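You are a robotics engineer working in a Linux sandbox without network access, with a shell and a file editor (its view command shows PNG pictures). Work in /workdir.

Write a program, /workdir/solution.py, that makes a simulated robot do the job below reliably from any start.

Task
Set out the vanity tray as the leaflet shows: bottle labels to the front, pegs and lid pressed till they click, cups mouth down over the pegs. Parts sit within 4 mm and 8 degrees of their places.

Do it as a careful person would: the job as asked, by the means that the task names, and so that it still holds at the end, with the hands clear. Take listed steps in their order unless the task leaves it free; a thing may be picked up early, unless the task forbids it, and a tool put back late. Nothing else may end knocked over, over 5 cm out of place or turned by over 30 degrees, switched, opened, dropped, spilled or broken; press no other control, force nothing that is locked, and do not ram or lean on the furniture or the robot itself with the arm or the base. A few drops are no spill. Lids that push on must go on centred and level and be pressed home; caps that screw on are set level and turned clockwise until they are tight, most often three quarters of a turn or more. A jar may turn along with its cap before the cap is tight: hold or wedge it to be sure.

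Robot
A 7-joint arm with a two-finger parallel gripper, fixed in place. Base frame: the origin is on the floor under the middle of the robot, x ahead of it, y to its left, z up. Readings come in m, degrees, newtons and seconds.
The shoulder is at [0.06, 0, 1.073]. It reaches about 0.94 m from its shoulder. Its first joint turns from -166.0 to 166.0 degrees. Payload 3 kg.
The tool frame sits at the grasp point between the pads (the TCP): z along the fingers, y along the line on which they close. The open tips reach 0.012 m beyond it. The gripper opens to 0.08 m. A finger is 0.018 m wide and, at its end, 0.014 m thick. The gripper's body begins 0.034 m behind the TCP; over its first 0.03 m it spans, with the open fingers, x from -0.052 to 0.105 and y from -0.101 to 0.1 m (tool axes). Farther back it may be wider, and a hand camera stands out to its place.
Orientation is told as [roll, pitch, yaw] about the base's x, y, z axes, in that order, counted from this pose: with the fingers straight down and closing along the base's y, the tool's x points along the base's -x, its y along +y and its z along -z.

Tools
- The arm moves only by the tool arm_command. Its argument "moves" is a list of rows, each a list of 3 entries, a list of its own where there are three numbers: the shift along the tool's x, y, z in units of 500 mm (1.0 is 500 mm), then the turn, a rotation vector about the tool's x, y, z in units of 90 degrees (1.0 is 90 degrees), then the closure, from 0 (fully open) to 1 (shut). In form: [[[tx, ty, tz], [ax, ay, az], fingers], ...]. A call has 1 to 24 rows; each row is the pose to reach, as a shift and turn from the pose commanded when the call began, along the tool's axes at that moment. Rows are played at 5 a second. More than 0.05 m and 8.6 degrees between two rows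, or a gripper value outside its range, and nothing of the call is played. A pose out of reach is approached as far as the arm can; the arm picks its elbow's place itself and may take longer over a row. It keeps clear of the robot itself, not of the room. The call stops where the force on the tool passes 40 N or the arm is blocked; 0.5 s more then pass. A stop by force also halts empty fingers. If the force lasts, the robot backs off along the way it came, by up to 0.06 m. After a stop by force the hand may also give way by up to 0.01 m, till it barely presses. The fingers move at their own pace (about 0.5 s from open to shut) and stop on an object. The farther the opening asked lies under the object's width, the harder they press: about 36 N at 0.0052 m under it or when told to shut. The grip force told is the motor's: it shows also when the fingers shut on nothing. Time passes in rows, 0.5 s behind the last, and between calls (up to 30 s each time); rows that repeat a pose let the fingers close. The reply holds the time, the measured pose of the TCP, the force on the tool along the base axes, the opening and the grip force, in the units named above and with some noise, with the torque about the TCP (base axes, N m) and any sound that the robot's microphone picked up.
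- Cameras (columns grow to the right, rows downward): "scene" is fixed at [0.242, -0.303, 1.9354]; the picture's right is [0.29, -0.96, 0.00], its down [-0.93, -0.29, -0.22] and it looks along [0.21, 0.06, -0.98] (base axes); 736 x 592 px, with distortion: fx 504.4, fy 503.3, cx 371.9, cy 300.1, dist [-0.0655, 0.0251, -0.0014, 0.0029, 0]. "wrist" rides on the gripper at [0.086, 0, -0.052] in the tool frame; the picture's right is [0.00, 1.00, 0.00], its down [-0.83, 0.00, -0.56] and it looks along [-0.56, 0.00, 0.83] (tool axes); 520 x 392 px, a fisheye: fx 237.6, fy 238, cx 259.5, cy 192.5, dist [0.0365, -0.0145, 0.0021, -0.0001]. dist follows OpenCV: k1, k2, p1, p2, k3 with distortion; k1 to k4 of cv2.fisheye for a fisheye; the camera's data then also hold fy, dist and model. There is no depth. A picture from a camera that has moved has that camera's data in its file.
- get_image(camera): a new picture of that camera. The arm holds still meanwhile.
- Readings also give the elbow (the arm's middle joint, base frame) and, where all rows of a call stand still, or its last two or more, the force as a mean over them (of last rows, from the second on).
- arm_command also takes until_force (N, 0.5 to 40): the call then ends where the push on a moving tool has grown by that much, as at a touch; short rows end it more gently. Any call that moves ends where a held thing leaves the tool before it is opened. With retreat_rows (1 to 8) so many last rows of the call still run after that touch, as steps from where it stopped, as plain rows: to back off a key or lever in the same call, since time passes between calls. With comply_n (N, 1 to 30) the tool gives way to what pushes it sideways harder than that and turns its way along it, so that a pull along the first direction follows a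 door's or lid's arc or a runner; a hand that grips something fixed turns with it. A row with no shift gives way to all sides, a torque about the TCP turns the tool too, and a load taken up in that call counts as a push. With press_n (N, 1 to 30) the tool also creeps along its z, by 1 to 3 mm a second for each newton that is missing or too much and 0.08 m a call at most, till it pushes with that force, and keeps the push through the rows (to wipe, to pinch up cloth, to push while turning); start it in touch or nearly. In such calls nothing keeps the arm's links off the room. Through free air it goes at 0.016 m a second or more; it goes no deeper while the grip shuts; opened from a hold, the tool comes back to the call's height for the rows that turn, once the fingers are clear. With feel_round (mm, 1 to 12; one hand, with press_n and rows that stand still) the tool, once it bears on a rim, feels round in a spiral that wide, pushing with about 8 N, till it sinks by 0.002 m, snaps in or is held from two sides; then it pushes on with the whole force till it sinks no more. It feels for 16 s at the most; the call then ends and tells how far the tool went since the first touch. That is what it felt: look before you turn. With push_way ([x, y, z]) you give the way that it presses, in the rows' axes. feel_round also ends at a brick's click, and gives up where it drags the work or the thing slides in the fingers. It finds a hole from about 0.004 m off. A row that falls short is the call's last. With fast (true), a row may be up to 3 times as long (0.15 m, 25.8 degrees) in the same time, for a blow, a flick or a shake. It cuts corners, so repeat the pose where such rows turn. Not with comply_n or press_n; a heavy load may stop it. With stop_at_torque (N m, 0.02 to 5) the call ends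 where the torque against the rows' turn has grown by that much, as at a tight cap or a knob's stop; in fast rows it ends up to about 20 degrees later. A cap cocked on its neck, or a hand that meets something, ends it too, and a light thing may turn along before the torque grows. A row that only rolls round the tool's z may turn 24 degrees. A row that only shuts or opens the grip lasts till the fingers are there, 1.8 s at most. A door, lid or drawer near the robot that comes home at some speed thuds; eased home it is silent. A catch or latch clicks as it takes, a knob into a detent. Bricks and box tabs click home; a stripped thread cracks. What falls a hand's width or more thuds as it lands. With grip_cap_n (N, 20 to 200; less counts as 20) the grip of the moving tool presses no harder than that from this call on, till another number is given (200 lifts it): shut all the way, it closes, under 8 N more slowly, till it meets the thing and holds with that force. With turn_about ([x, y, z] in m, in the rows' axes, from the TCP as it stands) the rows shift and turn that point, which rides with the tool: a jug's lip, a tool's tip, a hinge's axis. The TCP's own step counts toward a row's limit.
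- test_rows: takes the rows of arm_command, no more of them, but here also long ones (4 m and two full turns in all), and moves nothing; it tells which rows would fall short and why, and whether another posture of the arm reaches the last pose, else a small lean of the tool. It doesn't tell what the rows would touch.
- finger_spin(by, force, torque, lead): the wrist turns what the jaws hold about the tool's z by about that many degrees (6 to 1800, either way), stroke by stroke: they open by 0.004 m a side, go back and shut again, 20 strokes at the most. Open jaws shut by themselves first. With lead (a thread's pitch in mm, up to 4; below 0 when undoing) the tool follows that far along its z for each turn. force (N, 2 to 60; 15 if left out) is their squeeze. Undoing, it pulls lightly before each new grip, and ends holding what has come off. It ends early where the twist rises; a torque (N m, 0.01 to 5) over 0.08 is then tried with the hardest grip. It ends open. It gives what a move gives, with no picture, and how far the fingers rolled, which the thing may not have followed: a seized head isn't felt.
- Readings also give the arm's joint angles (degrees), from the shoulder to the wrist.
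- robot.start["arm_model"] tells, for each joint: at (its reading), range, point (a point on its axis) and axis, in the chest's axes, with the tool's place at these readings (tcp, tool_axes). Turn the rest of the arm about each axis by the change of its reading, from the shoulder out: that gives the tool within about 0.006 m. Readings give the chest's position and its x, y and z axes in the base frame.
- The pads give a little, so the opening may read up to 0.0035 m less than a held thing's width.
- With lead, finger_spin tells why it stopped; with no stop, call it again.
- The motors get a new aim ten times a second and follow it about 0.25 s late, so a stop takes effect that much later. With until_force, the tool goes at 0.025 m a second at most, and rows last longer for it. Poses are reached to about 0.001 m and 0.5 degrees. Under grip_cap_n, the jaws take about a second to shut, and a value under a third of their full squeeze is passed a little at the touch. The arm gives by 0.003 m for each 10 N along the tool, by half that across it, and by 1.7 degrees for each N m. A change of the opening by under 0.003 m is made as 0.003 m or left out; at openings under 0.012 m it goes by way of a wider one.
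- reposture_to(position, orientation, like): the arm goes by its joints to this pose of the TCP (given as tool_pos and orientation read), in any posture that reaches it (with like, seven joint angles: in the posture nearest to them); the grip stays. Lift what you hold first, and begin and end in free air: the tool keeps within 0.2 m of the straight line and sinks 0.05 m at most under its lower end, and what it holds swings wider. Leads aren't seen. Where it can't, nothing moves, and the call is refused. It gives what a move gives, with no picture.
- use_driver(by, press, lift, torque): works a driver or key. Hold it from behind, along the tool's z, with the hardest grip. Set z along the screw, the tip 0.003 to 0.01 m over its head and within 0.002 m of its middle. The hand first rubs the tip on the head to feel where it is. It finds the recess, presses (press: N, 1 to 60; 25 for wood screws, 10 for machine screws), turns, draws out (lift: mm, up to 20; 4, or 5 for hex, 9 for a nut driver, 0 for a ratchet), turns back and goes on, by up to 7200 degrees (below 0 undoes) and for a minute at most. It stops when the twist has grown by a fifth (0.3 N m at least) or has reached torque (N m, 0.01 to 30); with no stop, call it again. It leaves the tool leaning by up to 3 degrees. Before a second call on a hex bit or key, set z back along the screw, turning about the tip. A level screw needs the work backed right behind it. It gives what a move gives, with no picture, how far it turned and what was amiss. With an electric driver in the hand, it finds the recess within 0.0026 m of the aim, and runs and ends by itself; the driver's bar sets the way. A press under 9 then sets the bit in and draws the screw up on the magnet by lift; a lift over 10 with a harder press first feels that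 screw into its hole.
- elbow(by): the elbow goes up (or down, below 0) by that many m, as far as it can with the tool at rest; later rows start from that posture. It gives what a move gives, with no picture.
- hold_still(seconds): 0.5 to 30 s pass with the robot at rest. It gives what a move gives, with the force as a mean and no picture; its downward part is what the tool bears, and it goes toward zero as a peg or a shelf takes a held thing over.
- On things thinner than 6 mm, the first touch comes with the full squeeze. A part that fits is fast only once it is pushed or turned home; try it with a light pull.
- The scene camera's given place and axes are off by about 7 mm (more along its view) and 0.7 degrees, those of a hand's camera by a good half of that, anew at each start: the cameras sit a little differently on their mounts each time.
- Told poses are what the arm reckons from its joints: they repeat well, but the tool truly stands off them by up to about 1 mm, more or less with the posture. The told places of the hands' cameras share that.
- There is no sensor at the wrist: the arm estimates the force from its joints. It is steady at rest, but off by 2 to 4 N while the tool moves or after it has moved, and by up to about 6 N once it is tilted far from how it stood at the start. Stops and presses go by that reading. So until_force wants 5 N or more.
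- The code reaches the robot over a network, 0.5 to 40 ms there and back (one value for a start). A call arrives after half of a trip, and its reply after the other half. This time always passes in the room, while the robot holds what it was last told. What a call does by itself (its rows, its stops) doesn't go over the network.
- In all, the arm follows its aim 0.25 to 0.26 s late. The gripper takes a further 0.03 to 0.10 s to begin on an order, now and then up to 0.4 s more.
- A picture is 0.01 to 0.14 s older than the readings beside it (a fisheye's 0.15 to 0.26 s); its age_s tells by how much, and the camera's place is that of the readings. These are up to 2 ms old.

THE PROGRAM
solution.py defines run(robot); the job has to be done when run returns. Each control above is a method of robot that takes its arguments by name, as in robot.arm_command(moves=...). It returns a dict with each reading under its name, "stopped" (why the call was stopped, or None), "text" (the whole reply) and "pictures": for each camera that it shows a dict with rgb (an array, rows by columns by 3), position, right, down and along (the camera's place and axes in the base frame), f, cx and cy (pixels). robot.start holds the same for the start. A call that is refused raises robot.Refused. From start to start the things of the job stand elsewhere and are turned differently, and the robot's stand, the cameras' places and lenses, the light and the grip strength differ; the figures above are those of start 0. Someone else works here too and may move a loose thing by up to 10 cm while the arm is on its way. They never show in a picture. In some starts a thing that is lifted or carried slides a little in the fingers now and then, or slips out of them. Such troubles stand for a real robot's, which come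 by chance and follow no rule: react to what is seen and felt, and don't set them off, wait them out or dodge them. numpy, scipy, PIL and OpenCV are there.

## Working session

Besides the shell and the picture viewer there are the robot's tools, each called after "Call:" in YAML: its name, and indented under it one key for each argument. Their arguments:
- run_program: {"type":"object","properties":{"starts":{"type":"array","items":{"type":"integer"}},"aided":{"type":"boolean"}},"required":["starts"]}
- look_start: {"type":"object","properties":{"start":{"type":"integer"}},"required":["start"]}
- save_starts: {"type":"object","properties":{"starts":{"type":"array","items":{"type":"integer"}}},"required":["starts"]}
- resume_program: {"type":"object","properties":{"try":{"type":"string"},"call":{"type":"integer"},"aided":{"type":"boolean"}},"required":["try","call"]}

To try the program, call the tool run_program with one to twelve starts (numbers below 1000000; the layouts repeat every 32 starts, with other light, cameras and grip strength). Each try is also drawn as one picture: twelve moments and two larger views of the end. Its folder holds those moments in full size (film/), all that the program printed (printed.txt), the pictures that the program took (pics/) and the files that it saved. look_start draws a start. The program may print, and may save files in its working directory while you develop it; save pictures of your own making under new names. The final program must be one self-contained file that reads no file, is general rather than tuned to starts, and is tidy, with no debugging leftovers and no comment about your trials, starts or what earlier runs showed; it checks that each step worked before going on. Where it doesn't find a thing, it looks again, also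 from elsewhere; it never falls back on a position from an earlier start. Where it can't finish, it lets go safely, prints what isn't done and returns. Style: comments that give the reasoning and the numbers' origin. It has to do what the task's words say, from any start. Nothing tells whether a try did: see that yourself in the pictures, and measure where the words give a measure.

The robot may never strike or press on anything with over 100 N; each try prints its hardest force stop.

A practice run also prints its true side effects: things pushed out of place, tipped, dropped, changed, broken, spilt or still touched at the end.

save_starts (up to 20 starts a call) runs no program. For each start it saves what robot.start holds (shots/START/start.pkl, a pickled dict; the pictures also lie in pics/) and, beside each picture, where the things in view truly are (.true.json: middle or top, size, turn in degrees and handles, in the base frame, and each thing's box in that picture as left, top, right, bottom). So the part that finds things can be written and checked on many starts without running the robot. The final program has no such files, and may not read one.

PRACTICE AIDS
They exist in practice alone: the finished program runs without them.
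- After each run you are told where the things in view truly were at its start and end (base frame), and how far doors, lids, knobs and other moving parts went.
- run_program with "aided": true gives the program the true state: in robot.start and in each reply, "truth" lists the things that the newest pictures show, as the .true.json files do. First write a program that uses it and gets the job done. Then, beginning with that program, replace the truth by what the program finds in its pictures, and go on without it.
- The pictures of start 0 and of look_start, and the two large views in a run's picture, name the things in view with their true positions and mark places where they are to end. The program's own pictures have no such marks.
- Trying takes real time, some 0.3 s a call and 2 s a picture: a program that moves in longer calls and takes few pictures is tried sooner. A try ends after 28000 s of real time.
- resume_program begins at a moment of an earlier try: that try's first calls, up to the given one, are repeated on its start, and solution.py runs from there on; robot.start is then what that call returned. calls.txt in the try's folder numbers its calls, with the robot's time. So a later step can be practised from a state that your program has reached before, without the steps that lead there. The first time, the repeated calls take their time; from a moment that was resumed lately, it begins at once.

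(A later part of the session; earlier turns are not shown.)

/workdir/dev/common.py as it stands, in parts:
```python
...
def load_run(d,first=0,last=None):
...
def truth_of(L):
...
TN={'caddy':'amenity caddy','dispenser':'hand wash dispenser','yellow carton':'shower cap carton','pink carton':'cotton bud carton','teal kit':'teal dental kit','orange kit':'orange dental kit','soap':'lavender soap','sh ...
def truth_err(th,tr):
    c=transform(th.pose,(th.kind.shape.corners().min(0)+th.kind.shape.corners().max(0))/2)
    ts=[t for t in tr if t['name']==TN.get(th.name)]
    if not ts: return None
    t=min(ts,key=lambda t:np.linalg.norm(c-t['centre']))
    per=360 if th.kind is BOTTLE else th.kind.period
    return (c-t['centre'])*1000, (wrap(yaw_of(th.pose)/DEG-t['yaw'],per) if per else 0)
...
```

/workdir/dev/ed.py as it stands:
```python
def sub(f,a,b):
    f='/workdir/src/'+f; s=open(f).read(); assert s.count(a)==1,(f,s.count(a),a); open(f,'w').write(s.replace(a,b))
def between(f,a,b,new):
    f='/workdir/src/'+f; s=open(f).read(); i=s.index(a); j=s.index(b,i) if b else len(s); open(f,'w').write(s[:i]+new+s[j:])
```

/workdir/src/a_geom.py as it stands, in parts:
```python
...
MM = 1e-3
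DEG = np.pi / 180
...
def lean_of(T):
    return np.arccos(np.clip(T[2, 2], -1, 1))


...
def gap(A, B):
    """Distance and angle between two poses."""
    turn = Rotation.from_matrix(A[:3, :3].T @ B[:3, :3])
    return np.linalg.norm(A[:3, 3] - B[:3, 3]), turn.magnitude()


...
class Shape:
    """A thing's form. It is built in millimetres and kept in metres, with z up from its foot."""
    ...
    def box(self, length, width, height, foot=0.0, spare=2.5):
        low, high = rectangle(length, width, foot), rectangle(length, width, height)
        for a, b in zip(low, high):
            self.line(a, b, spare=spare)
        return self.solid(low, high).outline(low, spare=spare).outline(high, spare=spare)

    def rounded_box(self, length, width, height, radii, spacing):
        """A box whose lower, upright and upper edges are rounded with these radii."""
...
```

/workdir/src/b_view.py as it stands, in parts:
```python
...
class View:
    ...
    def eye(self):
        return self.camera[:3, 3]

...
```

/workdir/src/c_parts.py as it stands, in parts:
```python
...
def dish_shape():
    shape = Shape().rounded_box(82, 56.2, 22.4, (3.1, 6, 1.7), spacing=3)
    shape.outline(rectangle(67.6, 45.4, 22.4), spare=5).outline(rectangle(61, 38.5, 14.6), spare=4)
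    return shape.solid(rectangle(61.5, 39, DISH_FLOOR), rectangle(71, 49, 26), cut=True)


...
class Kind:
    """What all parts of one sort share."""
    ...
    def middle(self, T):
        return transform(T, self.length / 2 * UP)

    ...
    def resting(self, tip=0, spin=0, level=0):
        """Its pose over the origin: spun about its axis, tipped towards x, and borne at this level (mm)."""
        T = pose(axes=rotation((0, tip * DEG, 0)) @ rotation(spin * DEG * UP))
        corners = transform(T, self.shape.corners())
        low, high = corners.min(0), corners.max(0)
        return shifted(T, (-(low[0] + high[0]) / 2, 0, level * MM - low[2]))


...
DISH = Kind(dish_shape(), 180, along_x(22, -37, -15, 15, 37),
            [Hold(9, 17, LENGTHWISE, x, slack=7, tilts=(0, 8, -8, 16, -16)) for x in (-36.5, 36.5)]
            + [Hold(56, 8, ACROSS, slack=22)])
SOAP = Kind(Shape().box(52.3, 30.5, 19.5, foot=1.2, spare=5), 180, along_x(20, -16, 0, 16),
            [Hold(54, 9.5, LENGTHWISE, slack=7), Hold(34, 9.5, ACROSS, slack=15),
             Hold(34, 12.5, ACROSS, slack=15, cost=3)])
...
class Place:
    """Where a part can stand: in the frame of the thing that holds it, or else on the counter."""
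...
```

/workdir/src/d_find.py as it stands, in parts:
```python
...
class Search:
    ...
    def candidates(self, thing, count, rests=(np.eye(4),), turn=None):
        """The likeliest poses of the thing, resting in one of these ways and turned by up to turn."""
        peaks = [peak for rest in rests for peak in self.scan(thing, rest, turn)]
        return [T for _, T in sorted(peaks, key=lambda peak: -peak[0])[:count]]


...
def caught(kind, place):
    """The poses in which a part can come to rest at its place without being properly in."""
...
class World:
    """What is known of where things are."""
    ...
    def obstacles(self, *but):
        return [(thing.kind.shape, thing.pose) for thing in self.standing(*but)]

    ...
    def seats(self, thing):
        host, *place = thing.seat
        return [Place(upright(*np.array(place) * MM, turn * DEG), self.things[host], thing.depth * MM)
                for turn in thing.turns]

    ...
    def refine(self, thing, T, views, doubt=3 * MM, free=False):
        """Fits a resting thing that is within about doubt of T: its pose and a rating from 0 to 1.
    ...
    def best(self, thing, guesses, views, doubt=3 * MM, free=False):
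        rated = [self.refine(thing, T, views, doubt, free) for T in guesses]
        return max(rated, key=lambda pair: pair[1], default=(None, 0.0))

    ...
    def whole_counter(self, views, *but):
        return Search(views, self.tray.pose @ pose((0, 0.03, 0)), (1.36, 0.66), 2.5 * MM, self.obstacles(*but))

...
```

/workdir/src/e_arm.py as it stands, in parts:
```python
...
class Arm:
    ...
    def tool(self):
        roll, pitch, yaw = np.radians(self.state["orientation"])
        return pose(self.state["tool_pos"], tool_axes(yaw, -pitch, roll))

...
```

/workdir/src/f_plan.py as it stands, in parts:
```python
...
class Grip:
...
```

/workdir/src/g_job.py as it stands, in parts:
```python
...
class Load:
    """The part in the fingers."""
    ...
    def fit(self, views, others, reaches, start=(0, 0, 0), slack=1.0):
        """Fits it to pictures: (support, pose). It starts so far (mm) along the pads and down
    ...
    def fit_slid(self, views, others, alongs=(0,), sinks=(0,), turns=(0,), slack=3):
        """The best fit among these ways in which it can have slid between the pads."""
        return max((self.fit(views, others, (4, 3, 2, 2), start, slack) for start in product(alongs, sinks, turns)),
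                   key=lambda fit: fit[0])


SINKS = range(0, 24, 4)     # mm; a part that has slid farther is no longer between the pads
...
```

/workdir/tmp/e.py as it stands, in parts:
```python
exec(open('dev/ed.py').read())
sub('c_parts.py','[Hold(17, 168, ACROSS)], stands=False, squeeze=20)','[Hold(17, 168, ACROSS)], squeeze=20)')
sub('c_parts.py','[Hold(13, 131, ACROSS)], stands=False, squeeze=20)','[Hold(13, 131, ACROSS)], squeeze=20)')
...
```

```bash
cd /workdir; cat src/f_plan.py
```

```text
# ----------------------------------------------------------------------------------------------
# Keeping clear of things
# ----------------------------------------------------------------------------------------------

HAND_SKIN = hand_shape(spare=3).skin(9 * MM)
FINGER_SKIN = finger_shape(2 * MM).skin(4 * MM)


def gripper_skin(opening):
    spread = np.sign(FINGER_SKIN) * [0, opening / 2 - MM, 0]
    return np.vstack([HAND_SKIN, FINGER_SKIN + spread])


class Terrain:
    """The height of whatever stands on the counter. The hand only ever goes up and down between
    things, so a pose is free, with the whole way down to it, if the hand stays over this surface."""

    CELL = 2 * MM
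    ORIGIN = np.array([-0.4, -1.2])
    MARGINS = (2, 4, 8, 14, 24)     # mm to the side

    def __init__(self, things, floor):
        self.height = np.full((900, 1200), floor, np.float32)
        for shape, T in things:
            corners = transform(T, shape.corners())
            (i0, j0), (i1, j1) = self.cells(corners.min(0) - 2 * MM), self.cells(corners.max(0) + 4 * MM)
            i, j = np.mgrid[i0:i1, j0:j1]
            top = corners[:, 2].max() + 0.01
            sky = np.stack([i * self.CELL + self.ORIGIN[0], j * self.CELL + self.ORIGIN[1],
                            np.full(i.shape, top)], -1).reshape(-1, 3)
            drop = shape.entry(transform(inverse(T), sky), transform(inverse(T), sky - UP), 0.5 * MM)
            self.height[i0:i1, j0:j1] = np.maximum(self.height[i0:i1, j0:j1], top - drop.reshape(i.shape))
        self.widened = {}

    def cells(self, points):
        index = np.rint((points[..., :2] - self.ORIGIN) / self.CELL).astype(int)
        return index[..., 0].clip(0, 899), index[..., 1].clip(0, 1199)

    def surface(self, margin):
        """The heights, with everything wider by margin (mm) on all sides."""
        if margin not in self.widened:
            disc = cv2.getStructuringElement(cv2.MORPH_ELLIPSE, (abs(margin) + 1,) * 2)
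            self.widened[margin] = (cv2.dilate if margin > 0 else cv2.erode)(self.height, disc)
        return self.widened[margin]

    def headroom(self, points, margin):
        """For each set of points: how far it is above everything within margin (mm) of it."""
        return (points[..., 2] - self.surface(margin)[self.cells(points)]).min(-1)

    def bears(self, kind, T):
        """Whether a thing can rest at T: it sinks into nothing, and is propped on all sides of its middle."""
        skin = transform(T, kind.shape.skin(7 * MM))
        feet = skin[self.headroom(skin[:, None], 6) < 6 * MM] - kind.middle(T)
        return self.headroom(skin, -6) > -3 * MM and (feet @ circle(1, 0, sides=8).T > -4 * MM).any(0).all()

    def margin(self, points):
        """For each set of points: the widest of the margins (mm) that it keeps, or 0."""
        kept, free = np.zeros(len(points)), np.arange(len(points))
        for margin in self.MARGINS:
            free = free[self.headroom(points[free], margin) > 0.5 * MM]
            kept[free] = margin
        return kept


def carried(tools, points):
    """Points of the tool frame, for each of many tool poses."""
    return points @ tools[:, :3, :3].transpose(0, 2, 1) + tools[:, None, :3, 3]


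def drawn_back(tool):
    """Where the hand goes as it lets go. If it lies nearly level, it can't rise before it has backed off."""
    return tool @ pose(-0.025 * UP) if tool[2, 2] > -np.cos(58 * DEG) else tool


def over(thing, tool, opening):
    """The tool raised till all of the hand is well over the thing's top."""
    top = transform(thing.pose, thing.kind.shape.corners())[:, 2].max()
    lowest = transform(tool, gripper_skin(opening))[:, 2].min()
    return shifted(tool, max(top + 0.018 - lowest, 0.02) * UP)


def plan_route(chain, terrain, start, joints, goal, skin, lowest=0.0):
    """Tool poses from start to goal that keep the skin points over everything, or None.

    The tool swings round the shoulder, so that the first joint does most of the work. Where that
    is out of reach, it is first drawn in to where the arm is most nimble, and turned there. Where it
    can't rise over its neighbours at either end, it slips out between them."""
    end_joints, reached = chain.solve(goal[None])
    if not reached[0]:
        return None
    a, b = (np.array([*chain.polar(T[:3, 3]), T[2, 3], *tool_angles(T)]) for T in (start, goal))
    # Of the two ways round, take the one that the last joint's range allows.
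    turn = (b[0] - a[0]) - (end_joints[0, 6] - joints[6])
    b[3] = a[3] + turn + wrap(b[3] - a[3] - turn)
    radii = sorted((0.62, 0.5, 0.7), key=lambda radius: abs(radius - a[1]) + abs(radius - b[1]))
    for slip, radius in product((False, True), [None] + radii):
        stations = [a, b]
        if radius:
            stations[1:1] = [np.array([s[0], radius, *s[2:]]) for s in (a, b)]
        course = [a]
        for p, q in zip(stations, stations[1:]):
            length = np.hypot((q[0] - p[0]) * max(p[1], q[1]), q[1] - p[1])
            rows = int(max(length / 0.043, np.linalg.norm(q[3:] - p[3:]) / (7.8 * DEG))) + 1
            course += list(np.linspace(p, q, 3 * rows + 1)[1:])     # three checks to a row
        tools = np.array([pose([chain.shoulder[0] + r * np.cos(bearing),
                                chain.shoulder[1] + r * np.sin(bearing), z], tool_axes(*angles))
                          for bearing, r, z, *angles in course])
        points = carried(tools, skin)
        short = 0.025 - terrain.headroom(points, 24)
        if slip:
            away = np.minimum(*(np.linalg.norm((points - end)[..., :2], axis=2).max(1) for end in points[[0, -1]]))
            for margin in (14, 8, 4, 2):
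                short[away < 6 * margin * MM] = 0.018 - terrain.headroom(points[away < 6 * margin * MM], margin)
        for _ in range(3):
            need = np.maximum(tools[:, 2, 3] + short, max(min(a[2], b[2]), lowest))
            need[[0, -1]] = np.maximum(need[[0, -1]], [a[2], b[2]])
            need = cv2.dilate(need[None], np.ones((1, 7)))[0]
            # Up once and down once, and no higher than it takes.
            tools[:, 2, 3] = np.minimum(np.maximum.accumulate(need),
                                        np.maximum.accumulate(need[::-1])[::-1])
            way, reached = chain.solve(tools, spare=np.arange(len(tools)) > 2)
            room, margin = (0.01, 14) if slip else (0.025, 24)
            short = np.maximum(room - terrain.headroom(chain.wrist_points(way), margin), 0)
            if short.max() < MM:
                break
        reached[:3] |= tools[0, 2, 3] < a[2] + 5 * MM       # where it is, it can be
        if reached.all() and short.max() < MM and np.abs(np.diff(way[3:, 6])).max(initial=0) < 1:
            # The arm lags behind its rows; it waits a row at either corner, so as not to cut it.
            return [tools[0], *tools[::3], tools[-1], goal]
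    return None


# ----------------------------------------------------------------------------------------------
# Choosing grips
# ----------------------------------------------------------------------------------------------

@dataclass(eq=False)
class Grip:
    tool: np.ndarray    # in the part's frame
    hold: Hold
    cost: float

    @property
    def opening(self):
        return (self.hold.width + 2 * self.hold.spare) * MM


@cache
def grips_of(kind, wider=0):
    grips = []
    for hold in kind.holds:
        hold = replace(hold, spare=min(hold.spare + wider, (FULL_OPENING / MM - hold.width) / 2))
        for tilt in np.radians(hold.tilts):
            # The tips end 12 mm beyond the TCP and are 18 mm wide.
            z = hold.tips + 12 * np.cos(tilt) + 9 * abs(np.sin(tilt))
            for off in {0, -hold.slack, hold.slack}:
                grips += [Grip(upright(hold.x * MM, 0, z * MM, yaw * DEG) @ pose((off * MM, 0, 0), tool_axes(0, tilt)),
                               hold, hold.cost + abs(tilt / (18 * DEG)) ** 1.5 + 2 * bool(off))
                          for yaw in hold.yaws]
    return grips


def pinches_lying(kind, T):
    """Where a part that lies at T can be pinched: the way that the fingers close, the point between
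    them, and its width (mm) there."""
    if kind is CADDY:   # so bulky that only its corners fit in the hand
        half = np.ptp(kind.shape.corners(), axis=0) / 2
        return [(T[:3, axis], kind.middle(T) + T[:3, :3] @ (np.insert(corner, axis, 0) * (half - 18 * MM)),
                 2 * half[axis] / MM)
                for axis in (1, 2) if abs(T[2, axis]) < 0.7 for corner in product((-1, 1), repeat=2)]
    across = unit(np.cross(UP, T[:3, 2])) if kind.shape.cones else min(T[:3, :2].T, key=lambda axis: abs(axis[2]))
    pinches = []
    for waist in np.outer(kind.waists, UP) * MM:
        outside = waist + 0.1 * across @ T[:3, :3]
        pinches.append((across, transform(T, waist), 200 * (1 - kind.shape.entry(outside, waist[None], 0)[0])))
    if kind is PEG:     # short enough to be taken by its ends, as it must be if it has rolled against a wall
        pinches += [(T[:3, 2], kind.middle(T) + off * MM * across, kind.length / MM) for off in (-6, 0, 6)]
    return pinches


def grips_lying(kind, T, terrain, pinches=None, skew=0.0):
    """Grips for a part that lies at T. One across it, with the hand tilted far towards its top, can
    stand it up, which tilts the hand as far the other way. One that is skew to it turns it as it closes."""
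    itself, grips = Terrain([(kind.shape, T)], 0), []
    for closing, middle, width in pinches or pinches_lying(kind, T):
        closing = rotation(skew * UP) @ closing
        up = unit(UP - closing[2] * closing)
        axes = np.stack([np.cross(closing, up), closing, up], 1)
        span = (width + 18 * abs(np.sin(skew))) / np.cos(skew)      # between the pads' corners
        spare = min((span - width) / 2 + np.clip(width / 4, 4.5, 7), (FULL_OPENING / MM - width) / 2)
        # What stands well is first stood on the counter, and then seated with a proper grip.
        hold = Hold(width, 0, spare=spare, final=kind.wobble > 0)
        for yaw, tilt in product((0, np.pi), np.radians(range(-64, 65, 16 if skew else 4))):
            grip = Grip(pose(middle, axes @ tool_axes(yaw, tilt)), hold, 0)
            # The hand stays off everything, but the tips' lowest corner must get under the part's middle.
            skin = transform(grip.tool, gripper_skin(grip.opening))
            rise = max(1.2 * MM - min(terrain.headroom(skin, 2), itself.headroom(skin, 2)), 0)
            bite = (12 * np.cos(tilt) + 9 * abs(np.sin(tilt))) * MM - rise
            if bite > (-2.5 if kind is SIGN else 3) * MM:
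                grips.append(Grip(inverse(T) @ shifted(grip.tool, rise * UP), hold, (rise / (6 * MM)) ** 2 + abs(tilt)))
    return grips


RUN_UP = 4 * MM     # between the fingers and a part that they are about to push


def pushes(kind, T, goal, terrain):
    """Poses of the shut fingers, as grips, from which they can push a part that lies at T to the goal."""
    start, end = kind.middle(T), kind.middle(goal)
    body, way, grips = transform(T, kind.shape.skin(7 * MM)), unit(end - start), []
    body = body[np.abs((body - start) @ np.cross(UP, way)) < 0.02]      # what of it is before the fingers
    track, itself = np.linspace(0, end - start, 12)[:, None], Terrain([(kind.shape, T)], 0)
    for yaw, tilt in product(np.arctan2(way[1], way[0]) + np.arange(8) * 45 * DEG, np.radians(range(-48, 49, 16))):
        tool = pose(start, tool_axes(yaw, tilt))
        skin = transform(tool, gripper_skin(0))
        tips = skin[skin[:, 2] < skin[:, 2].min() + 0.012]
        back = ((body @ way).min() - (tips @ way).max() - RUN_UP) * way
        rise = max(1.2 * MM - min(*terrain.headroom(skin + back + track, 4), itself.headroom(skin + back, 2)), 0)
        overlap = body[:, 2].max() - (tips[:, 2].min() + rise)
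        if overlap > 3.5 * MM:
            grips.append(Grip(inverse(T) @ shifted(tool, back + rise * UP), Hold(0, 0, spare=0), 8 * MM / overlap))
    return grips


def grips_at(kind, T, terrain):
    # The hand comes straight down, so to get its tips 2 cm down a part that leans, it opens wider.
    return grips_lying(kind, T, terrain) if lying(T) else grips_of(kind, int(20 * np.tan(lean_of(T))))


@dataclass
class Move:
    """One carry, into the part's seat or else aside; or a shove, which does not lift the part."""
    cost: float
    thing: Thing = None
    grip: Grip = None
    place: Place = None
    shove: bool = False


NO_MOVE = Move(np.inf)


class Planner:
    """Weighs the ways in which one part can be taken and set down. A cost of 1 is about as bad as
    a hand tilted by 18 degrees or passing within 8 mm of something."""

    CROWDING = {24: 0, 14: 0.3, 8: 1, 4: 2.5, 2: 6, 0: np.inf}  # the cost of each margin (mm)

    def __init__(self, arm, world, thing, ignore=()):
        self.arm, self.chain, self.world, self.thing = arm, arm.chain, world, thing
        self.terrain = world.terrain(thing, *ignore)
        self.grips = self.untried(grips_at(thing.kind, thing.pose, self.terrain))
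        self.seats = [seat.pose for seat in world.seats(thing)]

    def untried(self, grips):
        return [grip for grip in grips
                if not any(np.allclose(grip.tool, failed.tool, atol=2 * MM) for failed in self.thing.failed)]

    def costs(self, grips, poses):
        """How awkward each grip is with the part at each pose; inf where it can't be done."""
        costs = np.full((len(grips), len(poses)), np.inf)
        tools = (np.array(poses) @ np.reshape([grip.tool for grip in grips], (-1, 1, 4, 4))).reshape(-1, 4, 4)
        openings = np.repeat([grip.opening for grip in grips], len(poses))
        for opening in set(openings):
            # Round parts bring the hand to the same pose in many ways.
            index = np.flatnonzero(openings == opening)
            _, first, same = np.unique(tools[index].round(4) + 0.0, axis=0,
                                       return_index=True, return_inverse=True)
            batches = np.array_split(tools[index[first]], len(first) // 200 + 1)
            costs.flat[index] = np.concatenate([self.tool_costs(b, opening) for b in batches])[same.ravel()]
        return costs

    def tool_costs(self, tools, opening):
        margins = self.terrain.margin(carried(tools, gripper_skin(opening)))
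        tilts = np.degrees(np.arccos(-tools[:, 2, 2].clip(-1, 1)))      # of the hand as it is, lying parts too
        costs = np.where(tilts < 76, (tilts / 55) ** 6, np.inf) + [self.CROWDING[margin] for margin in margins]
        free = np.flatnonzero(np.isfinite(costs))
        if len(free):
            joints, reached = self.chain.solve(tools[free])
            reached &= self.chain.solve(pose(0.05 * UP) @ tools[free])[1]       # to lift it
            wrist = self.chain.wrist_points(joints)
            costs[free[~reached | (self.terrain.headroom(wrist, 8) < 4 * MM)]] = np.inf
            # Corrections need room in the joints: mind a nearly stretched or tightly folded elbow.
            elbow = joints[:, 3] / DEG
            costs[free] += (np.maximum(0, 52 - elbow) / 9) ** 2 + np.maximum(0, elbow - 150) / 4
        return costs

    def snags(self, grips, T, leaving=False):
        """For each grip: inf if with the part at T the hand would meet the part itself, or else 0."""
        itself = Terrain([(self.thing.kind.shape, T)], 0)
        tools = [drawn_back(T @ grip.tool) if leaving else T @ grip.tool for grip in grips]
        margin = 0 if lying(T) else 2       # grips for a lying part are made with a margin already
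        return np.array([0 if itself.headroom(transform(tool, gripper_skin(grip.opening)), margin) > 0 else np.inf
                         for tool, grip in zip(tools, grips)])

    def own_costs(self, grips, T):
        return self.snags(grips, T) + [grip.cost for grip in grips]

    def leaving(self, grips, goals):
        """How awkward each grip is with the part at each of these goals, which differ only in place and turn."""
        return self.costs(grips, goals) + self.snags(grips, goals[0], leaving=True)[:, None]

    def seating_with(self, grips):
        costs = np.full((len(grips), len(self.seats)), np.inf)
        final = np.flatnonzero([grip.hold.final for grip in grips])
        costs[final] = self.leaving([grips[i] for i in final], self.seats)
        return costs

    @cached_property
    def taking(self):
        return self.costs(self.grips, [self.thing.pose])[:, 0] + self.own_costs(self.grips, self.thing.pose)

    @cached_property
    def seating(self):
        return self.seating_with(self.grips)

    def load(self, grip):
        """The skin of the hand with the part in it."""
        part = transform(inverse(grip.tool), self.thing.kind.shape.skin(7 * MM))
        return np.vstack([gripper_skin(grip.opening), part])

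    def cheapest(self, costs, grips, goals):
        """Of a table of costs by grip and goal, the least one for which there are ways, too."""
        arm, chain, costs, terrain = self.arm, self.chain, costs.copy(), self.world.terrain()
        for _ in range(20):
            if not np.isfinite(costs).any():
                break
            i, j = np.unravel_index(costs.argmin(), costs.shape)
            grip = grips[i]
            start, goal = self.thing.pose @ grip.tool, goals[j] @ grip.tool
            if not plan_route(chain, terrain, arm.tool, arm.joints, over(self.thing, start, grip.opening),
                              gripper_skin(grip.opening)):
                costs[i] = np.inf
            elif not plan_route(chain, self.terrain, start, chain.solve(start[None])[0][0], goal, self.load(grip)):
                costs[i, j] = np.inf
            else:
                return costs[i, j], grip, j
        return np.inf, None, 0

    def direct(self):
        cost, grip, j = self.cheapest(self.taking[:, None] + self.seating, self.grips, self.seats)
        return Move(cost, self.thing, grip, self.world.seats(self.thing)[j])

    def spots(self, places, rest):
        return [upright(*place, self.world.counter, yaw) @ rest for place in places for yaw in np.arange(12) * 30 * DEG]

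    def aside(self, places, rest=np.eye(4)):
        """To one of these places, resting so, and turned so that the next carry is easy."""
        kind = self.thing.kind
        if not len(places):
            return NO_MOVE
        spots = self.spots(places, rest)
        again = grips_at(kind, spots[0], Terrain([], self.world.counter))
        onward = self.seating_with(again).min(1)
        if lying(rest):
            stood = self.leaving(again, self.spots(places, np.eye(4))).min(1)
            onward = np.minimum(onward, stood + kind.wobble + 4)
        own = self.own_costs(again, spots[0])
        onward += own
        second = onward.argsort()[:16]
        # If no turn makes the next carry easy, any will do for a part that is to stand, or is hard to get at now.
        gains = not lying(rest) or self.taking.min(initial=np.inf) > own.min() + 4
        later = (self.costs([again[i] for i in second], spots) + onward[second, None]).min(
            0, initial=20 if gains else np.inf)
        best = later.argsort()[:48]
        spots, later = [spots[j] for j in best], later[best]
        # Standing a part up leaves so few of the grips that all must be tried.
        first = np.flatnonzero(np.isfinite(self.taking)) if lying(self.thing.pose) else self.taking.argsort()[:8]
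        grips = [self.grips[i] for i in first]
        cost, grip, j = self.cheapest(self.taking[first, None] + self.leaving(grips, spots) + later, grips, spots)
        return Move(cost + (0 if lying(rest) else kind.wobble), self.thing, grip, Place(spots[j]))

    def free_places(self, shun=(), rest=np.eye(4)):
        """Roomy places within easy reach, where the counter is sure to be: amid the things as found."""
        size = np.linalg.norm(transform(rest, self.thing.kind.shape.corners())[:, :2], axis=1).max()
        places = np.mgrid[-0.2:1:0.015, -1:1:0.015].reshape(2, -1).T
        places = places[self.world.extent.find_simplex(places) >= 0]
        low, tall = (cv2.distanceTransform((self.terrain.height < self.world.counter + height).astype(np.uint8),
                                           cv2.DIST_L2, 3)[self.terrain.cells(places)] * Terrain.CELL
                     for height in (2 * MM, 40 * MM))
        merit = np.minimum(tall, 0.12) - 0.5 * np.maximum(np.abs(self.chain.polar(places)[1] - 0.57) - 0.1, 0)
        for point in shun:
            merit -= np.maximum(0.22 - np.linalg.norm(places - point[:2], axis=1), 0)
        merit[low < size + 12 * MM] = -np.inf
        chosen = []
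        while len(chosen) < (12 if lying(rest) else 4) and np.isfinite(merit.max()):
            chosen.append(places[merit.argmax()])
            merit[np.linalg.norm(places - chosen[-1], axis=1) < 0.09] = -np.inf
        return chosen

    def rescue(self):
        """For a part that has fallen over: straight to its seat, or stood up, or else laid where there is room."""
        kind, T = self.thing.kind, self.thing.pose
        move = min(self.direct(), self.aside(self.free_places()), key=lambda move: move.cost)
        # The caddy gets from its side to its foot by way of its end. The lid lies farther over than
        # the hand can turn, but it rights itself if it is let go at 64 degrees.
        for tip, spin in kind.lies + ((64, 0),) * (kind is LID):
            rests = [kind.resting(tip, spin + turn) for turn in (range(0, 360, 2) if kind.shape.cones else (0, 180))]
            rests.sort(key=lambda rest: -rest[2, :3] @ T[2, :3])        # the side that is up stays up
            for rest in rests[:2 if kind is CADDY else 1]:
                if np.isinf(move.cost):
                    move = self.aside(self.free_places(rest=rest), rest)
        return move

    def shoves(self):
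        """The ways to push a fallen part, along it or across it, and to turn it between the fingers:
        (its new pose, grips, cost)."""
        kind, T, terrain = self.thing.kind, self.thing.pose, self.terrain
        ways = circle(1, 0, sides=4) @ rotation(np.arctan2(T[1, 2], T[0, 2]) * UP).T
        for way, distance in product(ways, np.array([7, 13, 19, 26, 50, 75, 100, 130, 160]) * MM):
            goal = shifted(T, distance * way)
            if distance < 0.03 or self.world.extent.find_simplex(kind.middle(goal)[:2]) >= 0:
                yield goal, pushes(kind, T, goal, terrain), distance / 0.02
        for pinch, skew in product(pinches_lying(kind, T), np.radians([20, -20, 35, -35, 50, -50])):
            if abs(transform(inverse(T), pinch[1])[2] / kind.length - 0.5) < 0.3:   # an end would slip away
                yield swung(T, pinch[1], skew), grips_lying(kind, T, terrain, [pinch], skew), 3 * abs(skew)

    def shove(self):
        """For a fallen part that no grip gets at: a shove to where one does."""
        kind, T, terrain, moves = self.thing.kind, self.thing.pose, self.terrain, [NO_MOVE]
        for goal, grips, effort in self.shoves():
            way = np.array([between(T, goal, share) for share in np.linspace(0, 1, 12)])
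            swept = carried(way, kind.shape.skin(7 * MM))
            grips = self.untried(grips)
            if grips and terrain.headroom(swept, -6).min() > -3 * MM and terrain.bears(kind, goal):
                later = self.costs(grips_lying(kind, goal, terrain), [goal]).min(initial=np.inf)
                end = T if grips[0].opening else goal       # the hand stays put while it turns the part
                costs = self.costs(grips, [T, end]).sum(1) + self.own_costs(grips, T) + later + effort
                cost, grip, _ = self.cheapest(costs[:, None], grips, [end])
                moves.append(Move(cost, self.thing, grip, Place(goal), shove=True))
        return min(moves, key=lambda move: move.cost)

    def ease(self):
        return self.taking.min(initial=np.inf) + (0 if lying(self.thing.pose) else self.seating.min())


def clearing(planner, movable):
    """A carry that gets one of these parts out of the way, if that helps."""
    arm, world, thing = planner.arm, planner.world, planner.thing
    ends = [thing.pose[:3, 3], planner.seats[0][:3, 3]]
    limit = Planner(arm, world, thing, movable).ease() + 3
    if planner.ease() <= limit:
        return NO_MOVE
    # Imagine them all gone, then put back those that do no harm, the farthest first.
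    movable = sorted(movable, key=lambda other: -np.linalg.norm(other.pose[:3, 3] - ends, axis=1).min())
    for other in movable:
        rest = [each for each in movable if each is not other]
        if Planner(arm, world, thing, rest).ease() <= limit:
            movable = rest
    for other in reversed(movable):
        mover = Planner(arm, world, other)
        move = mover.aside(mover.free_places(shun=ends))
        if np.isfinite(move.cost):
            return move
    return NO_MOVE


def next_move(arm, world, thing):
    """The next carry on the way to having this part seated: straight there if that is easy enough,
    else to a place where it can be taken anew, or else of another part that is in the way."""
    planner = Planner(arm, world, thing)
    move = planner.rescue() if lying(thing.pose) else planner.direct()
    if move.cost < (np.inf if lying(thing.pose) else 8):
        return move
    if np.isfinite(planner.ease()) and not lying(thing.pose):
        aside = planner.aside(planner.free_places())
        move = aside if aside.cost + 4 < move.cost else move
    if move.cost < 14:
        return move
    parts = [other for other in world.standing(thing) if other.seat and np.isfinite(other.kind.wobble)]
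    cleared = clearing(planner, [other for other in parts if not other.seated])
    if cleared.grip or move.grip:
        return cleared if cleared.grip else move
    if lying(thing.pose) and np.isinf(planner.ease()):
        move = planner.shove()
    # As the last resort, a part that is set in already comes out again for a while.
    return move if move.grip else clearing(planner, [other for other in parts
                                                     if not other.clicked and not world.contents(other)])
```

```bash
cd /workdir; cp -r src bak/src_040pre; python3 - <<'E'
exec(open('dev/ed.py').read())
sub('c_parts.py','SOAP = Kind(Shape().box(52.3, 30.5, 19.5, foot=1.2, spare=5), 180,','SOAP = Kind(Shape().rounded_box(54, 34, 20.6, (5.5, 4.4, 3.9), spacing=2.2), 180,')
E
cat > /tmp/t14.py <<'E'
exec(open('/workdir/dev/common.py').read())
import re
if sys.argv[1]=='old':
    sh=Shape(); exec(re.search(r'def dish_shape\(\):.*?\n\n\n',open('bak/src_039/c_parts.py').read(),re.S)[0])
    DISH.shape=dish_shape(); SOAP.shape=Shape().box(52.3, 30.5, 19.5, foot=1.2, spare=5)
for d in sys.argv[2:]:
    L,V=load_run(d,0,14); tr=truth_of(L); t0=time.time()
    N=[]; note=lambda *w:N.append(w)
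    W=World(); W.tray.pose=L['tray']; W.counter=L['counter']
    P=[m for m in L['pics']][15]['poses']
    for k,t in W.things.items():
        if k not in('dish','soap','left cup','right cup','conditioner'): t.pose=P[k]
    out=[]
    S=W.whole_counter(V)
    for n in ('soap','dish'):
        th=W.things[n]
        if n=='dish':
            for k in ('left cup','right cup'): W.things[k].pose=P[k]
            S=W.whole_counter(V)
        c=S.candidates(th,6,[th.kind.resting()]); r=[W.refine(th,T,V,3*MM) for T in c]
        r.sort(key=lambda p:-p[1]); th.pose=r[0][0]; e=truth_err(th,tr)
        far=[x for T,x in r if gap(T,th.pose)[0]>0.02]
        out.append('%s %.2f (next %.2f) err %s %.1f'%(n,r[0][1],max(far+[0]),e[0].round(1),e[1]) if e else n+' ?')
    print(d[5:],'%.0fs'%(time.time()-t0),' | '.join(out),flush=True)
E
(timeout 500 python3 /tmp/t14.py old runs/039_* > /tmp/o1.txt 2>&1 &) ; timeout 500 python3 /tmp/t14.py new runs/039_* > /tmp/o2.txt 2>&1; sleep 5; cat /tmp/o1.txt /tmp/o2.txt
```

```text
039_start132 4s soap 0.70 (next 0.04) err [-0.8  0.4 -1.5] -0.7 | dish 0.76 (next 0.29) err [-0.5 -0.2 -0.4] -0.1
039_start133 4s soap 0.76 (next 0.01) err [-0.5 -0.  -1.1] -0.9 | dish 0.74 (next 0.29) err [-0.1 -0.2 -0.3] -0.5
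039_start134 3s soap 0.68 (next 0.01) err [ 0.7 -2.2 -1.7] -0.2 | dish 0.70 (next 0.24) err [ 0.5  0.1 -0.2] -0.3
039_start135 3s soap 0.67 (next 0.08) err [-2.4 -1.6 -2.4] -0.5 | dish 0.79 (next 0.29) err [-0.6 -0.6 -0.9] -0.1
039_start136 3s soap 0.64 (next 0.01) err [-0.  -1.  -1.3] -0.8 | dish 0.82 (next 0.26) err [ 0.3 -0.4  0. ] 0.4
039_start137 3s soap 0.61 (next 0.01) err [-1.7 -0.1 -2.3] -1.4 | dish 0.65 (next 0.28) err [-0.5 -0.  -0.9] 0.3
039_start140 3s soap 0.64 (next 0.01) err [ 0.   0.  -1.8] -0.5 | dish 0.72 (next 0.29) err [ 1.1  1.1 -0.9] -0.4
039_start141 3s soap 0.76 (next 0.01) err [ 0.5 -0.8 -1.5] 0.0 | dish 0.78 (next 0.24) err [-0.  -0.5 -0.7] -0.1
039_start145 3s soap 0.71 (next 0.01) err [-0.  -1.7 -1.7] 0.1 | dish 0.70 (next 0.35) err [ 0.9  0.  -1.1] 0.1
039_start146 3s soap 0.73 (next 0.01) err [ 0.9 -0.3 -0.2] 0.2 | dish 0.78 (next 0.27) err [-0.3 -0.5  0.4] 0.2
039_start148 3s soap 0.68 (next 0.01) err [-0.1 -1.2 -1.9] -1.1 | dish 0.76 (next 0.29) err [-0.8 -1.1 -1. ] -0.3
039_start149 3s soap 0.74 (next 0.01) err [-0.5 -0.3 -1.1] 0.7 | dish 0.77 (next 0.28) err [ 0.4  0.  -0.1] -0.0
039_start132 6s soap 0.77 (next 0.04) err [-0.5  0.7 -0.8] -0.4 | dish 0.64 (next 0.24) err [-0.5 -0.1 -0.6] -0.2
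039_start133 6s soap 0.79 (next 0.01) err [-0.6  0.3 -0.5] -0.4 | dish 0.60 (next 0.35) err [-0.1 -0.2 -0.6] -0.4
039_start134 5s soap 0.71 (next 0.01) err [ 0.7 -0.7 -0.4] 0.4 | dish 0.55 (next 0.21) err [ 0.4  0.7 -0.8] -0.5
039_start135 5s soap 0.80 (next 0.06) err [-0.9 -1.4 -1. ] 0.2 | dish 0.64 (next 0.18) err [-0.8 -0.5 -1.3] -0.3
039_start136 5s soap 0.69 (next 0.02) err [ 0.1  0.5 -0. ] 0.3 | dish 0.61 (next 0.17) err [ 0.1 -0.2 -0.4] 0.2
039_start137 5s soap 0.78 (next 0.01) err [-0.1  0.4 -0.7] 0.6 | dish 0.49 (next 0.15) err [-0.6  0.2 -1.2] 0.3
039_start140 5s soap 0.63 (next 0.01) err [ 0.7  0.7 -0.9] -0.7 | dish 0.55 (next 0.20) err [ 0.9  1.6 -0.9] -0.6
039_start141 5s soap 0.74 (next 0.01) err [ 0.3  0.2 -0.7] -0.4 | dish 0.61 (next 0.17) err [-0.3 -0.4 -0.8] -0.5
039_start145 4s soap 0.82 (next 0.01) err [ 0.6 -0.8 -0.6] 0.5 | dish 0.62 (next 0.21) err [ 1.1  0.  -1.1] 0.1
039_start146 4s soap 0.88 (next 0.01) err [ 0.3 -0.3  0.4] -0.6 | dish 0.60 (next 0.19) err [-0.4 -0.4 -0. ] 0.2
039_start148 5s soap 0.75 (next 0.02) err [ 0.3 -0.5 -0.8] -0.8 | dish 0.62 (next 0.21) err [-0.8 -0.8 -1.1] -0.4
039_start149 5s soap 0.83 (next 0.01) err [ 0.1  0.2 -0.3] 0.4 | dish 0.62 (next 0.20) err [ 0.3  0.1 -0.3] -0.2
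```

```bash
cd /workdir; grep -n -A14 "def dish_shape" bak/src_039/c_parts.py | head -14; cat > /tmp/t15.py <<'E'
exec(open('/workdir/dev/common.py').read())
import re
np.set_printoptions(precision=1,suppress=True)
if sys.argv[1]=='old':
    exec(re.search(r'def dish_shape\(\):.*?\n\n\n',open('bak/src_039/c_parts.py').read(),re.S)[0])
    DISH.shape=dish_shape(); SOAP.shape=Shape().box(52.3, 30.5, 19.5, foot=1.2, spare=5)
n=sys.argv[2]
note=lambda *w:None
for d in sys.argv[3:]:
    L,V=load_run(d); W=World(); W.counter=L['counter']; th=W.things[n]; kind=th.kind
    def setw(v):
        for k,t in W.things.items(): t.pose=v.meta['poses'][k]
    def truth(v,T):
        c=kind.middle(T); ts=[t for t in v.meta['truth'] or [] if t['name']==TN[n] and 'centre' in t]
        return min(ts,key=lambda t:np.linalg.norm(c-t['centre'])) if ts else None
    idx=[i for i,v in enumerate(V) if v.meta['holding']==n]
    if not idx: continue
    v0=V[idx[0]]; setw(v0); W.carried=th
    w=v0.meta['width']*1000; hold=min(kind.holds,key=lambda h:abs(h.width-w))
    load=Load(th,Grip(np.eye(4),hold,0),v0.meta['held'],v0.meta['width'],Place(np.eye(4)),v0.tool)
    s,held=load.fit([v0],W.obstacles(),(4,3,2,2)); r,o=load.fit_slid([v0],W.obstacles(),alongs=(-2.5,2.5),slack=1)
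    load.pose=o if r>s+0.15 else held
    def err(v,h):
        t=truth(v,v.tool@h)
        return (v.tool[:3,:3].T@(kind.middle(v.tool@h)-t['centre'])*1000) if t else None
    out='%s w%d closed %.2f/%.2f %s'%(d[5:],hold.width,s,r,err(v0,load.pose))
    vs=[V[i] for i in idx[1:3]]; setw(vs[0]); oth=W.obstacles()
    s,held=load.fit(vs,oth,(3,2,2)); r,sl=load.fit_slid(vs,oth,sinks=SINKS); q,tu=load.fit_slid(vs,oth,sinks=SINKS,turns=(-7,7,-12,12),slack=2)
    t=truth(vs[1],vs[1].tool@held)
    out+=' | gauge %.2f %s slid %.2f %s turned %.2f %d tilt %s'%(s,err(vs[1],held),r,err(vs[1],sl),q,gap(tu,load.pose)[1]/DEG,t and t['tilt'])
    # confirm
    last=idx[0]
    while last+1 in idx: last+=1
    va=V[last+1]; setw(va); W.carried=None; t=truth(va,th.pose)
    seat=min(W.seats(th),key=lambda p:gap(p.pose,th.pose)[1])
    if gap(seat.pose,th.pose)[0]<0.006:
        T,r=W.refine(th,th.pose,[va],1.5*MM); A,q=W.best(th,caught(kind,seat),[va],1.5*MM)
        out+=' | after %.2f rival %.2f(%d) tilt %s'%(r,q,lean_of(A)/DEG,t and t['tilt'])
    print(out,flush=True)
E
(for n in dish soap; do timeout 280 python3 /tmp/t15.py old $n runs/039_* runs/034_start78; done > /tmp/o1.txt 2>&1 &) ; for n in dish soap; do timeout 280 python3 /tmp/t15.py new $n runs/039_* runs/034_start78; done > /tmp/o2.txt 2>&1; sleep 5; cat /tmp/o1.txt; echo; cat /tmp/o2.txt
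```

```text
83:def dish_shape():
84-    shape = Shape().solid(rectangle(82, 56, 0), rectangle(82, 56, DISH_FLOOR))
85-    for length, width, x, y in [(9, 56, -36.5, 0), (9, 56, 36.5, 0), (82, 9, 0, -23.5), (82, 9, 0, 23.5)]:
86-        shape.solid(rectangle(length, width, DISH_FLOOR, x, y), rectangle(length, width, DISH_TOP, x, y))
87-    for length, width, z in [(82, 56, 0), (81.5, 55.5, 21.5), (65, 39, 21)]:
88-        shape.outline(rectangle(length, width, z), spare=6)
89-    return shape
90-
91-
92-@dataclass
93-class Hold:
94-    """A way to take a part from above. At yaw 0 the fingers close along its y, the camera at -x."""
95-    width: float            # of the part between the pads
96-    tips: float             # how low the finger tips go on it
039_start132 w9 closed 0.52/0.95 [-1.1 -0.  -0.2] | gauge 0.80 [-1.4 -0.6  0. ] slid 0.85 [-1.4 -0.6  0.1] turned 0.87 7 tilt 0 | after 0.75 rival 0.37(5) tilt 0
039_start133 w9 closed 0.86/0.83 [ 0.6  0.5 -1. ] | gauge 0.60 [-0.7 -0.4 -0.9] slid 1.00 [-1.1 -0.3 -2.1] turned 0.90 6 tilt 1 | after 0.53 rival 0.32(9) tilt 0
039_start134 w9 closed 0.81/0.81 [-1.6  0.1 -0.9] | gauge 0.12 [ 4.3 -0.3 -2.6] slid 0.47 [ 2.2 -0.3 -2.5] turned 0.53 6 tilt 0
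039_start135 w9 closed 0.31/0.32 [-0.7  1.2  0.3] | gauge 0.85 [-0.5 -0.1 -0.6] slid 0.83 [-0.3 -0.1 -0.8] turned 0.85 6 tilt 0 | after 0.70 rival 0.36(9) tilt 0
039_start136 w9 closed 0.41/0.56 [ 0.4  0.9 -1.2] | gauge 0.14 [ 0.6  0.2 -0.8] slid 0.67 [-0.4  0.1 -1.8] turned 0.89 10 tilt 1 | after 0.52 rival 0.72(10) tilt 11
039_start137 w9 closed 0.68/0.82 [-0.1  0.7 -0.3] | gauge 0.32 [ 0.4  0.1 -0.6] slid 0.72 [-3.   0.9  0.8] turned 0.88 10 tilt 1 | after 0.49 rival 0.31(9) tilt 0
039_start140 w9 closed 0.55/0.61 [ 0.1  0.4 -0.1] | gauge 0.93 [-0.7 -0.1 -1.3] slid 0.62 [-2.4  0.2  0.2] turned 0.87 3 tilt 0 | after 0.56 rival 0.45(5) tilt 0
039_start141 w9 closed 0.79/0.59 [-0.9  0.2 -1. ] | gauge 0.95 [-1.4 -0.9 -1.5] slid 0.95 [-1.5 -0.9 -1.2] turned 0.88 6 tilt 0 | after 0.83 rival 0.39(9) tilt 0
039_start145 w9 closed 0.58/0.62 [-1.1  0.1 -0.3] | gauge 0.38 [ 0.8  0.1 -2.4] slid 0.93 [-4.6 -0.5  5.5] turned 0.58 12 tilt 4
039_start146 w9 closed 0.86/0.51 [-2.3 -1.1 -0.5] | gauge 0.88 [-1.5 -0.  -1. ] slid 0.89 [-1.4  0.  -1. ] turned 0.95 5 tilt 0 | after 0.87 rival 0.40(10) tilt 0
039_start148 w9 closed 0.71/0.80 [-0.4  0.6  0.4] | gauge 0.58 [-1.3  0.3  1.1] slid 0.77 [-2.5  0.4  1.6] turned 0.92 3 tilt 0 | after 0.80 rival 0.44(6) tilt 0
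039_start149 w9 closed 0.84/0.82 [-2.   0.2 -0.7] | gauge 0.73 [-1.1  0.  -1.7] slid 0.73 [-0.9  0.1 -2. ] turned 0.87 7 tilt 1 | after 0.66 rival 0.43(6) tilt 0
034_start78 w9 closed 0.97/0.93 [-0.4 -0.5 -0.4] | gauge 0.57 [-0.3 -1.4 -0.8] slid 0.58 [-0.6 -1.4 -0.6] turned 0.96 5 tilt 1 | after 0.90 rival 0.50(5) tilt 0
039_start132 w34 closed 0.71/0.75 [-1.8  0.2  1.4] | gauge 0.68 [-2.5  0.3  1.7] slid 0.76 [-2.7  0.2  2.3] turned 0.61 12 tilt 0
039_start133 w34 closed 0.58/0.62 [-0.5  0.   0.7] | gauge 0.65 [-0.2  0.6  0.7] slid 0.69 [-1.4  0.6  1.3] turned 0.62 12 tilt 0
039_start134 w54 closed 0.39/0.36 [ 1.9 -0.3  1.8] | gauge 0.15 [ 0.7 -0.6  1.5] slid 0.62 [-0.3 -0.6 -0.8] turned 0.44 12 tilt 0 | after 0.37 rival 0.31(16) tilt 0
039_start135 w34 closed 0.42/0.39 [-3.4 -1.6  2. ] | gauge 0.57 [-3. -1.  2.] slid 0.58 [-2.9 -1.   2. ] turned 0.60 6 tilt 0
039_start136 w54 closed 0.32/0.61 [-3.  -0.4  0.8] | gauge 0.37 [-2.4 -0.5  0.4] slid 0.44 [ 0.3 -0.  -1.1] turned 0.39 11 tilt 0 | after 0.28 rival 0.62(17) tilt 11
039_start137 w54 closed 0.26/0.28 [1.  0.2 3. ] | gauge 0.04 [ 0.6 -0.3  2.7] slid 0.35 [ 0.7 -0.3 12.7] turned 0.54 11 tilt 0
039_start140 w54 closed 0.78/0.77 [-1.8  0.5  0.6] | gauge 0.50 [-2.2  0.2  1.2] slid 0.70 [0.1 0.1 0. ] turned 0.56 6 tilt 0 | after 0.52 rival 0.40(13) tilt 0
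039_start141 w54 closed 0.42/0.64 [-3.9  0.7  1.3] | gauge 0.42 [-3.2 -0.3  1.3] slid 0.54 [-1.6 -0.3  0.3] turned 0.43 11 tilt 1 | after 0.44 rival 0.28(16) tilt 0
039_start145 w54 closed 0.32/0.35 [-4.8  0.3  1.8] | gauge 0.30 [-1.9 -0.3 -0.9] slid 0.51 [ 0.1 -0.4  0.8] turned 0.70 7 tilt 1
039_start146 w54 closed 0.47/0.64 [-2.3  0.4 -0.5] | gauge 0.53 [-1.5  0.5 -0.1] slid 0.66 [-0.1  0.6 -0.8] turned 0.79 11 tilt 0 | after 0.54 rival 0.35(14) tilt 0
039_start148 w54 closed 0.27/0.36 [ 1.4 -0.3  2.8] | gauge 0.17 [ 1.  -0.   2.9] slid 0.55 [0.7 0.  0. ] turned 0.50 6 tilt 0 | after 0.43 rival 0.40(15) tilt 0
039_start149 w54 closed 0.43/0.32 [-1.5  0.7  0. ] | gauge 0.41 [-0.5 -0.2  0.5] slid 0.53 [ 0.3 -0.2  0.1] turned 0.38 11 tilt 0 | after 0.45 rival 0.33(15) tilt 0
034_start78 w34 closed 0.44/0.48 [-0.2 -0.6  1.7] | gauge 0.12 [-1.   0.   1.5] slid 0.32 [-1.2 -0.1  0.3] turned 0.26 11 tilt 0

039_start132 w9 closed 0.96/0.96 [ 0.2 -0.1 -0.3] | gauge 0.89 [-0.2 -0.6 -0. ] slid 0.88 [-0.2 -0.6 -0.1] turned 0.87 0 tilt 0 | after 0.57 rival 0.35(5) tilt 0
039_start133 w9 closed 0.86/0.64 [-0.4 -0.3 -0.8] | gauge 0.90 [-0.4 -0.4 -1.2] slid 0.90 [-0.4 -0.4 -1.3] turned 0.57 9 tilt 1 | after 0.54 rival 0.30(11) tilt 0
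039_start134 w9 closed 0.69/0.68 [-0.8  0.4 -0.4] | gauge 0.48 [ 4.2 -0.1 -2. ] slid 0.62 [ 2.1 -0.  -1.2] turned 0.43 4 tilt 0
039_start135 w9 closed 0.71/0.62 [-0.6  1.1 -0.1] | gauge 0.83 [ 0.4 -0.1 -0.1] slid 0.83 [ 0.4 -0.2 -0.2] turned 0.46 12 tilt 0 | after 0.63 rival 0.24(11) tilt 0
039_start136 w9 closed 0.65/0.58 [-0.8  0.3 -0.7] | gauge 0.81 [ 0.1  0.1 -0.9] slid 0.81 [ 0.3  0.  -1.1] turned 0.53 6 tilt 1 | after 0.24 rival 0.69(11) tilt 11
039_start137 w9 closed 0.79/0.78 [-0.9  0.2 -0.3] | gauge 0.85 [-0.1  0.2 -0.5] slid 0.86 [-0.   0.1 -0.6] turned 0.55 6 tilt 1 | after 0.52 rival 0.37(9) tilt 0
039_start140 w9 closed 0.87/0.88 [-0.3  0.2 -0.3] | gauge 0.80 [ 0.3 -0.  -0.9] slid 0.82 [ 0.4 -0.1 -1. ] turned 0.55 6 tilt 0 | after 0.60 rival 0.34(10) tilt 0
039_start141 w9 closed 0.80/0.79 [-0.1  0.4 -0.3] | gauge 0.88 [-0.8  0.  -0.7] slid 0.87 [-0.8  0.  -0.7] turned 0.54 5 tilt 0 | after 0.70 rival 0.37(6) tilt 0
039_start145 w9 closed 0.87/0.55 [-0.8 -0.4 -0.6] | gauge 0.34 [ 1.6  0.6 -4. ] slid 0.86 [ 0.1  0.1 -0.3] turned 0.58 11 tilt 4
039_start146 w9 closed 0.86/0.87 [-1.1 -0.5 -0.4] | gauge 0.88 [-0.4  0.9 -1.1] slid 0.87 [-0.2  0.9 -1.3] turned 0.57 5 tilt 0 | after 0.81 rival 0.32(12) tilt 0
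039_start148 w9 closed 0.95/0.94 [-0.2  0.  -0.1] | gauge 0.90 [ 0.2 -0.5  0.1] slid 0.90 [ 0.3 -0.5  0. ] turned 0.57 8 tilt 0 | after 0.68 rival 0.30(8) tilt 0
039_start149 w9 closed 0.85/0.89 [-1.  -0.1 -0.4] | gauge 0.86 [-0.1  0.  -1.5] slid 0.85 [-0.   0.  -1.6] turned 0.54 6 tilt 1 | after 0.64 rival 0.30(9) tilt 0
034_start78 w9 closed 0.84/0.83 [-1.3  0.3 -0.1] | gauge 0.88 [-0.8 -0.6 -0.7] slid 0.88 [-0.8 -0.6 -0.7] turned 0.60 11 tilt 1 | after 0.86 rival 0.47(10) tilt 0
039_start132 w34 closed 0.91/0.85 [-1.5  0.3  0.7] | gauge 0.91 [-2.   0.4  0.9] slid 0.91 [-2.2  0.4  1.1] turned 0.74 6 tilt 0
039_start133 w34 closed 0.70/0.67 [-1.3  0.   0.1] | gauge 0.87 [-1.1  0.6  0.3] slid 0.88 [-1.1  0.6  0.2] turned 0.83 6 tilt 0
039_start134 w54 closed 0.40/0.91 [-0.9 -0.4  0.5] | gauge 0.69 [-1.4 -0.5  0. ] slid 0.70 [-1.  -0.5 -0.3] turned 0.50 6 tilt 0 | after 0.44 rival 0.26(13) tilt 0
039_start135 w34 closed 0.59/0.85 [-1.9 -1.1  0.8] | gauge 0.84 [-1.4 -0.3  0.7] slid 0.84 [-1.4 -0.3  0.7] turned 0.66 11 tilt 0
039_start136 w54 closed 0.86/0.78 [-0.9 -0.2  0. ] | gauge 0.64 [-0.3  0.  -0.6] slid 0.64 [-0.3  0.  -0.6] turned 0.49 6 tilt 0 | after 0.26 rival 0.41(13) tilt 11
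039_start137 w54 closed 0.24/0.51 [-2.2  0.1  1.4] | gauge 0.68 [-1.7 -0.2  1. ] slid 0.72 [-1.1 -0.3  0.5] turned 0.60 6 tilt 0
039_start140 w54 closed 0.53/0.70 [-3.2  0.5  1.4] | gauge 0.36 [-4.1  0.1  1.5] slid 0.71 [-2.7  0.2  2.1] turned 0.69 6 tilt 0 | after 0.58 rival 0.29(13) tilt 0
039_start141 w54 closed 0.67/0.56 [-1.3  0.7  0.3] | gauge 0.66 [-1.5 -0.3  0.3] slid 0.65 [-1.8 -0.3  0.5] turned 0.61 6 tilt 1 | after 0.60 rival 0.24(13) tilt 0
039_start145 w54 closed 0.33/0.68 [-2.2  0.4  0.5] | gauge 0.46 [-0.8 -0.4 -2.4] slid 0.63 [ 0.2 -0.2  0.6] turned 0.69 11 tilt 1
039_start146 w54 closed 0.98/0.96 [-1.2  0.3 -0.7] | gauge 0.79 [-1.3  0.5 -0.1] slid 0.80 [-1.3  0.5 -0.2] turned 0.69 12 tilt 0 | after 0.70 rival 0.46(16) tilt 0
039_start148 w54 closed 0.28/0.87 [-1.7 -0.   1.3] | gauge 0.75 [-1.5 -0.1  0.8] slid 0.74 [-1.1 -0.1  0.5] turned 0.83 6 tilt 0 | after 0.64 rival 0.37(13) tilt 0
039_start149 w54 closed 0.63/0.42 [-1.4  0.6  0.1] | gauge 0.55 [-0.7 -0.3  0.7] slid 0.55 [-0.5 -0.3  0.6] turned 0.41 6 tilt 0 | after 0.64 rival 0.31(15) tilt 0
034_start78 w34 closed 0.39/0.74 [-1.8 -0.4  0.7] | gauge 0.53 [-2.1  0.5  0.1] slid 0.59 [-1.3  0.5 -0.2] turned 0.39 7 tilt 0
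```

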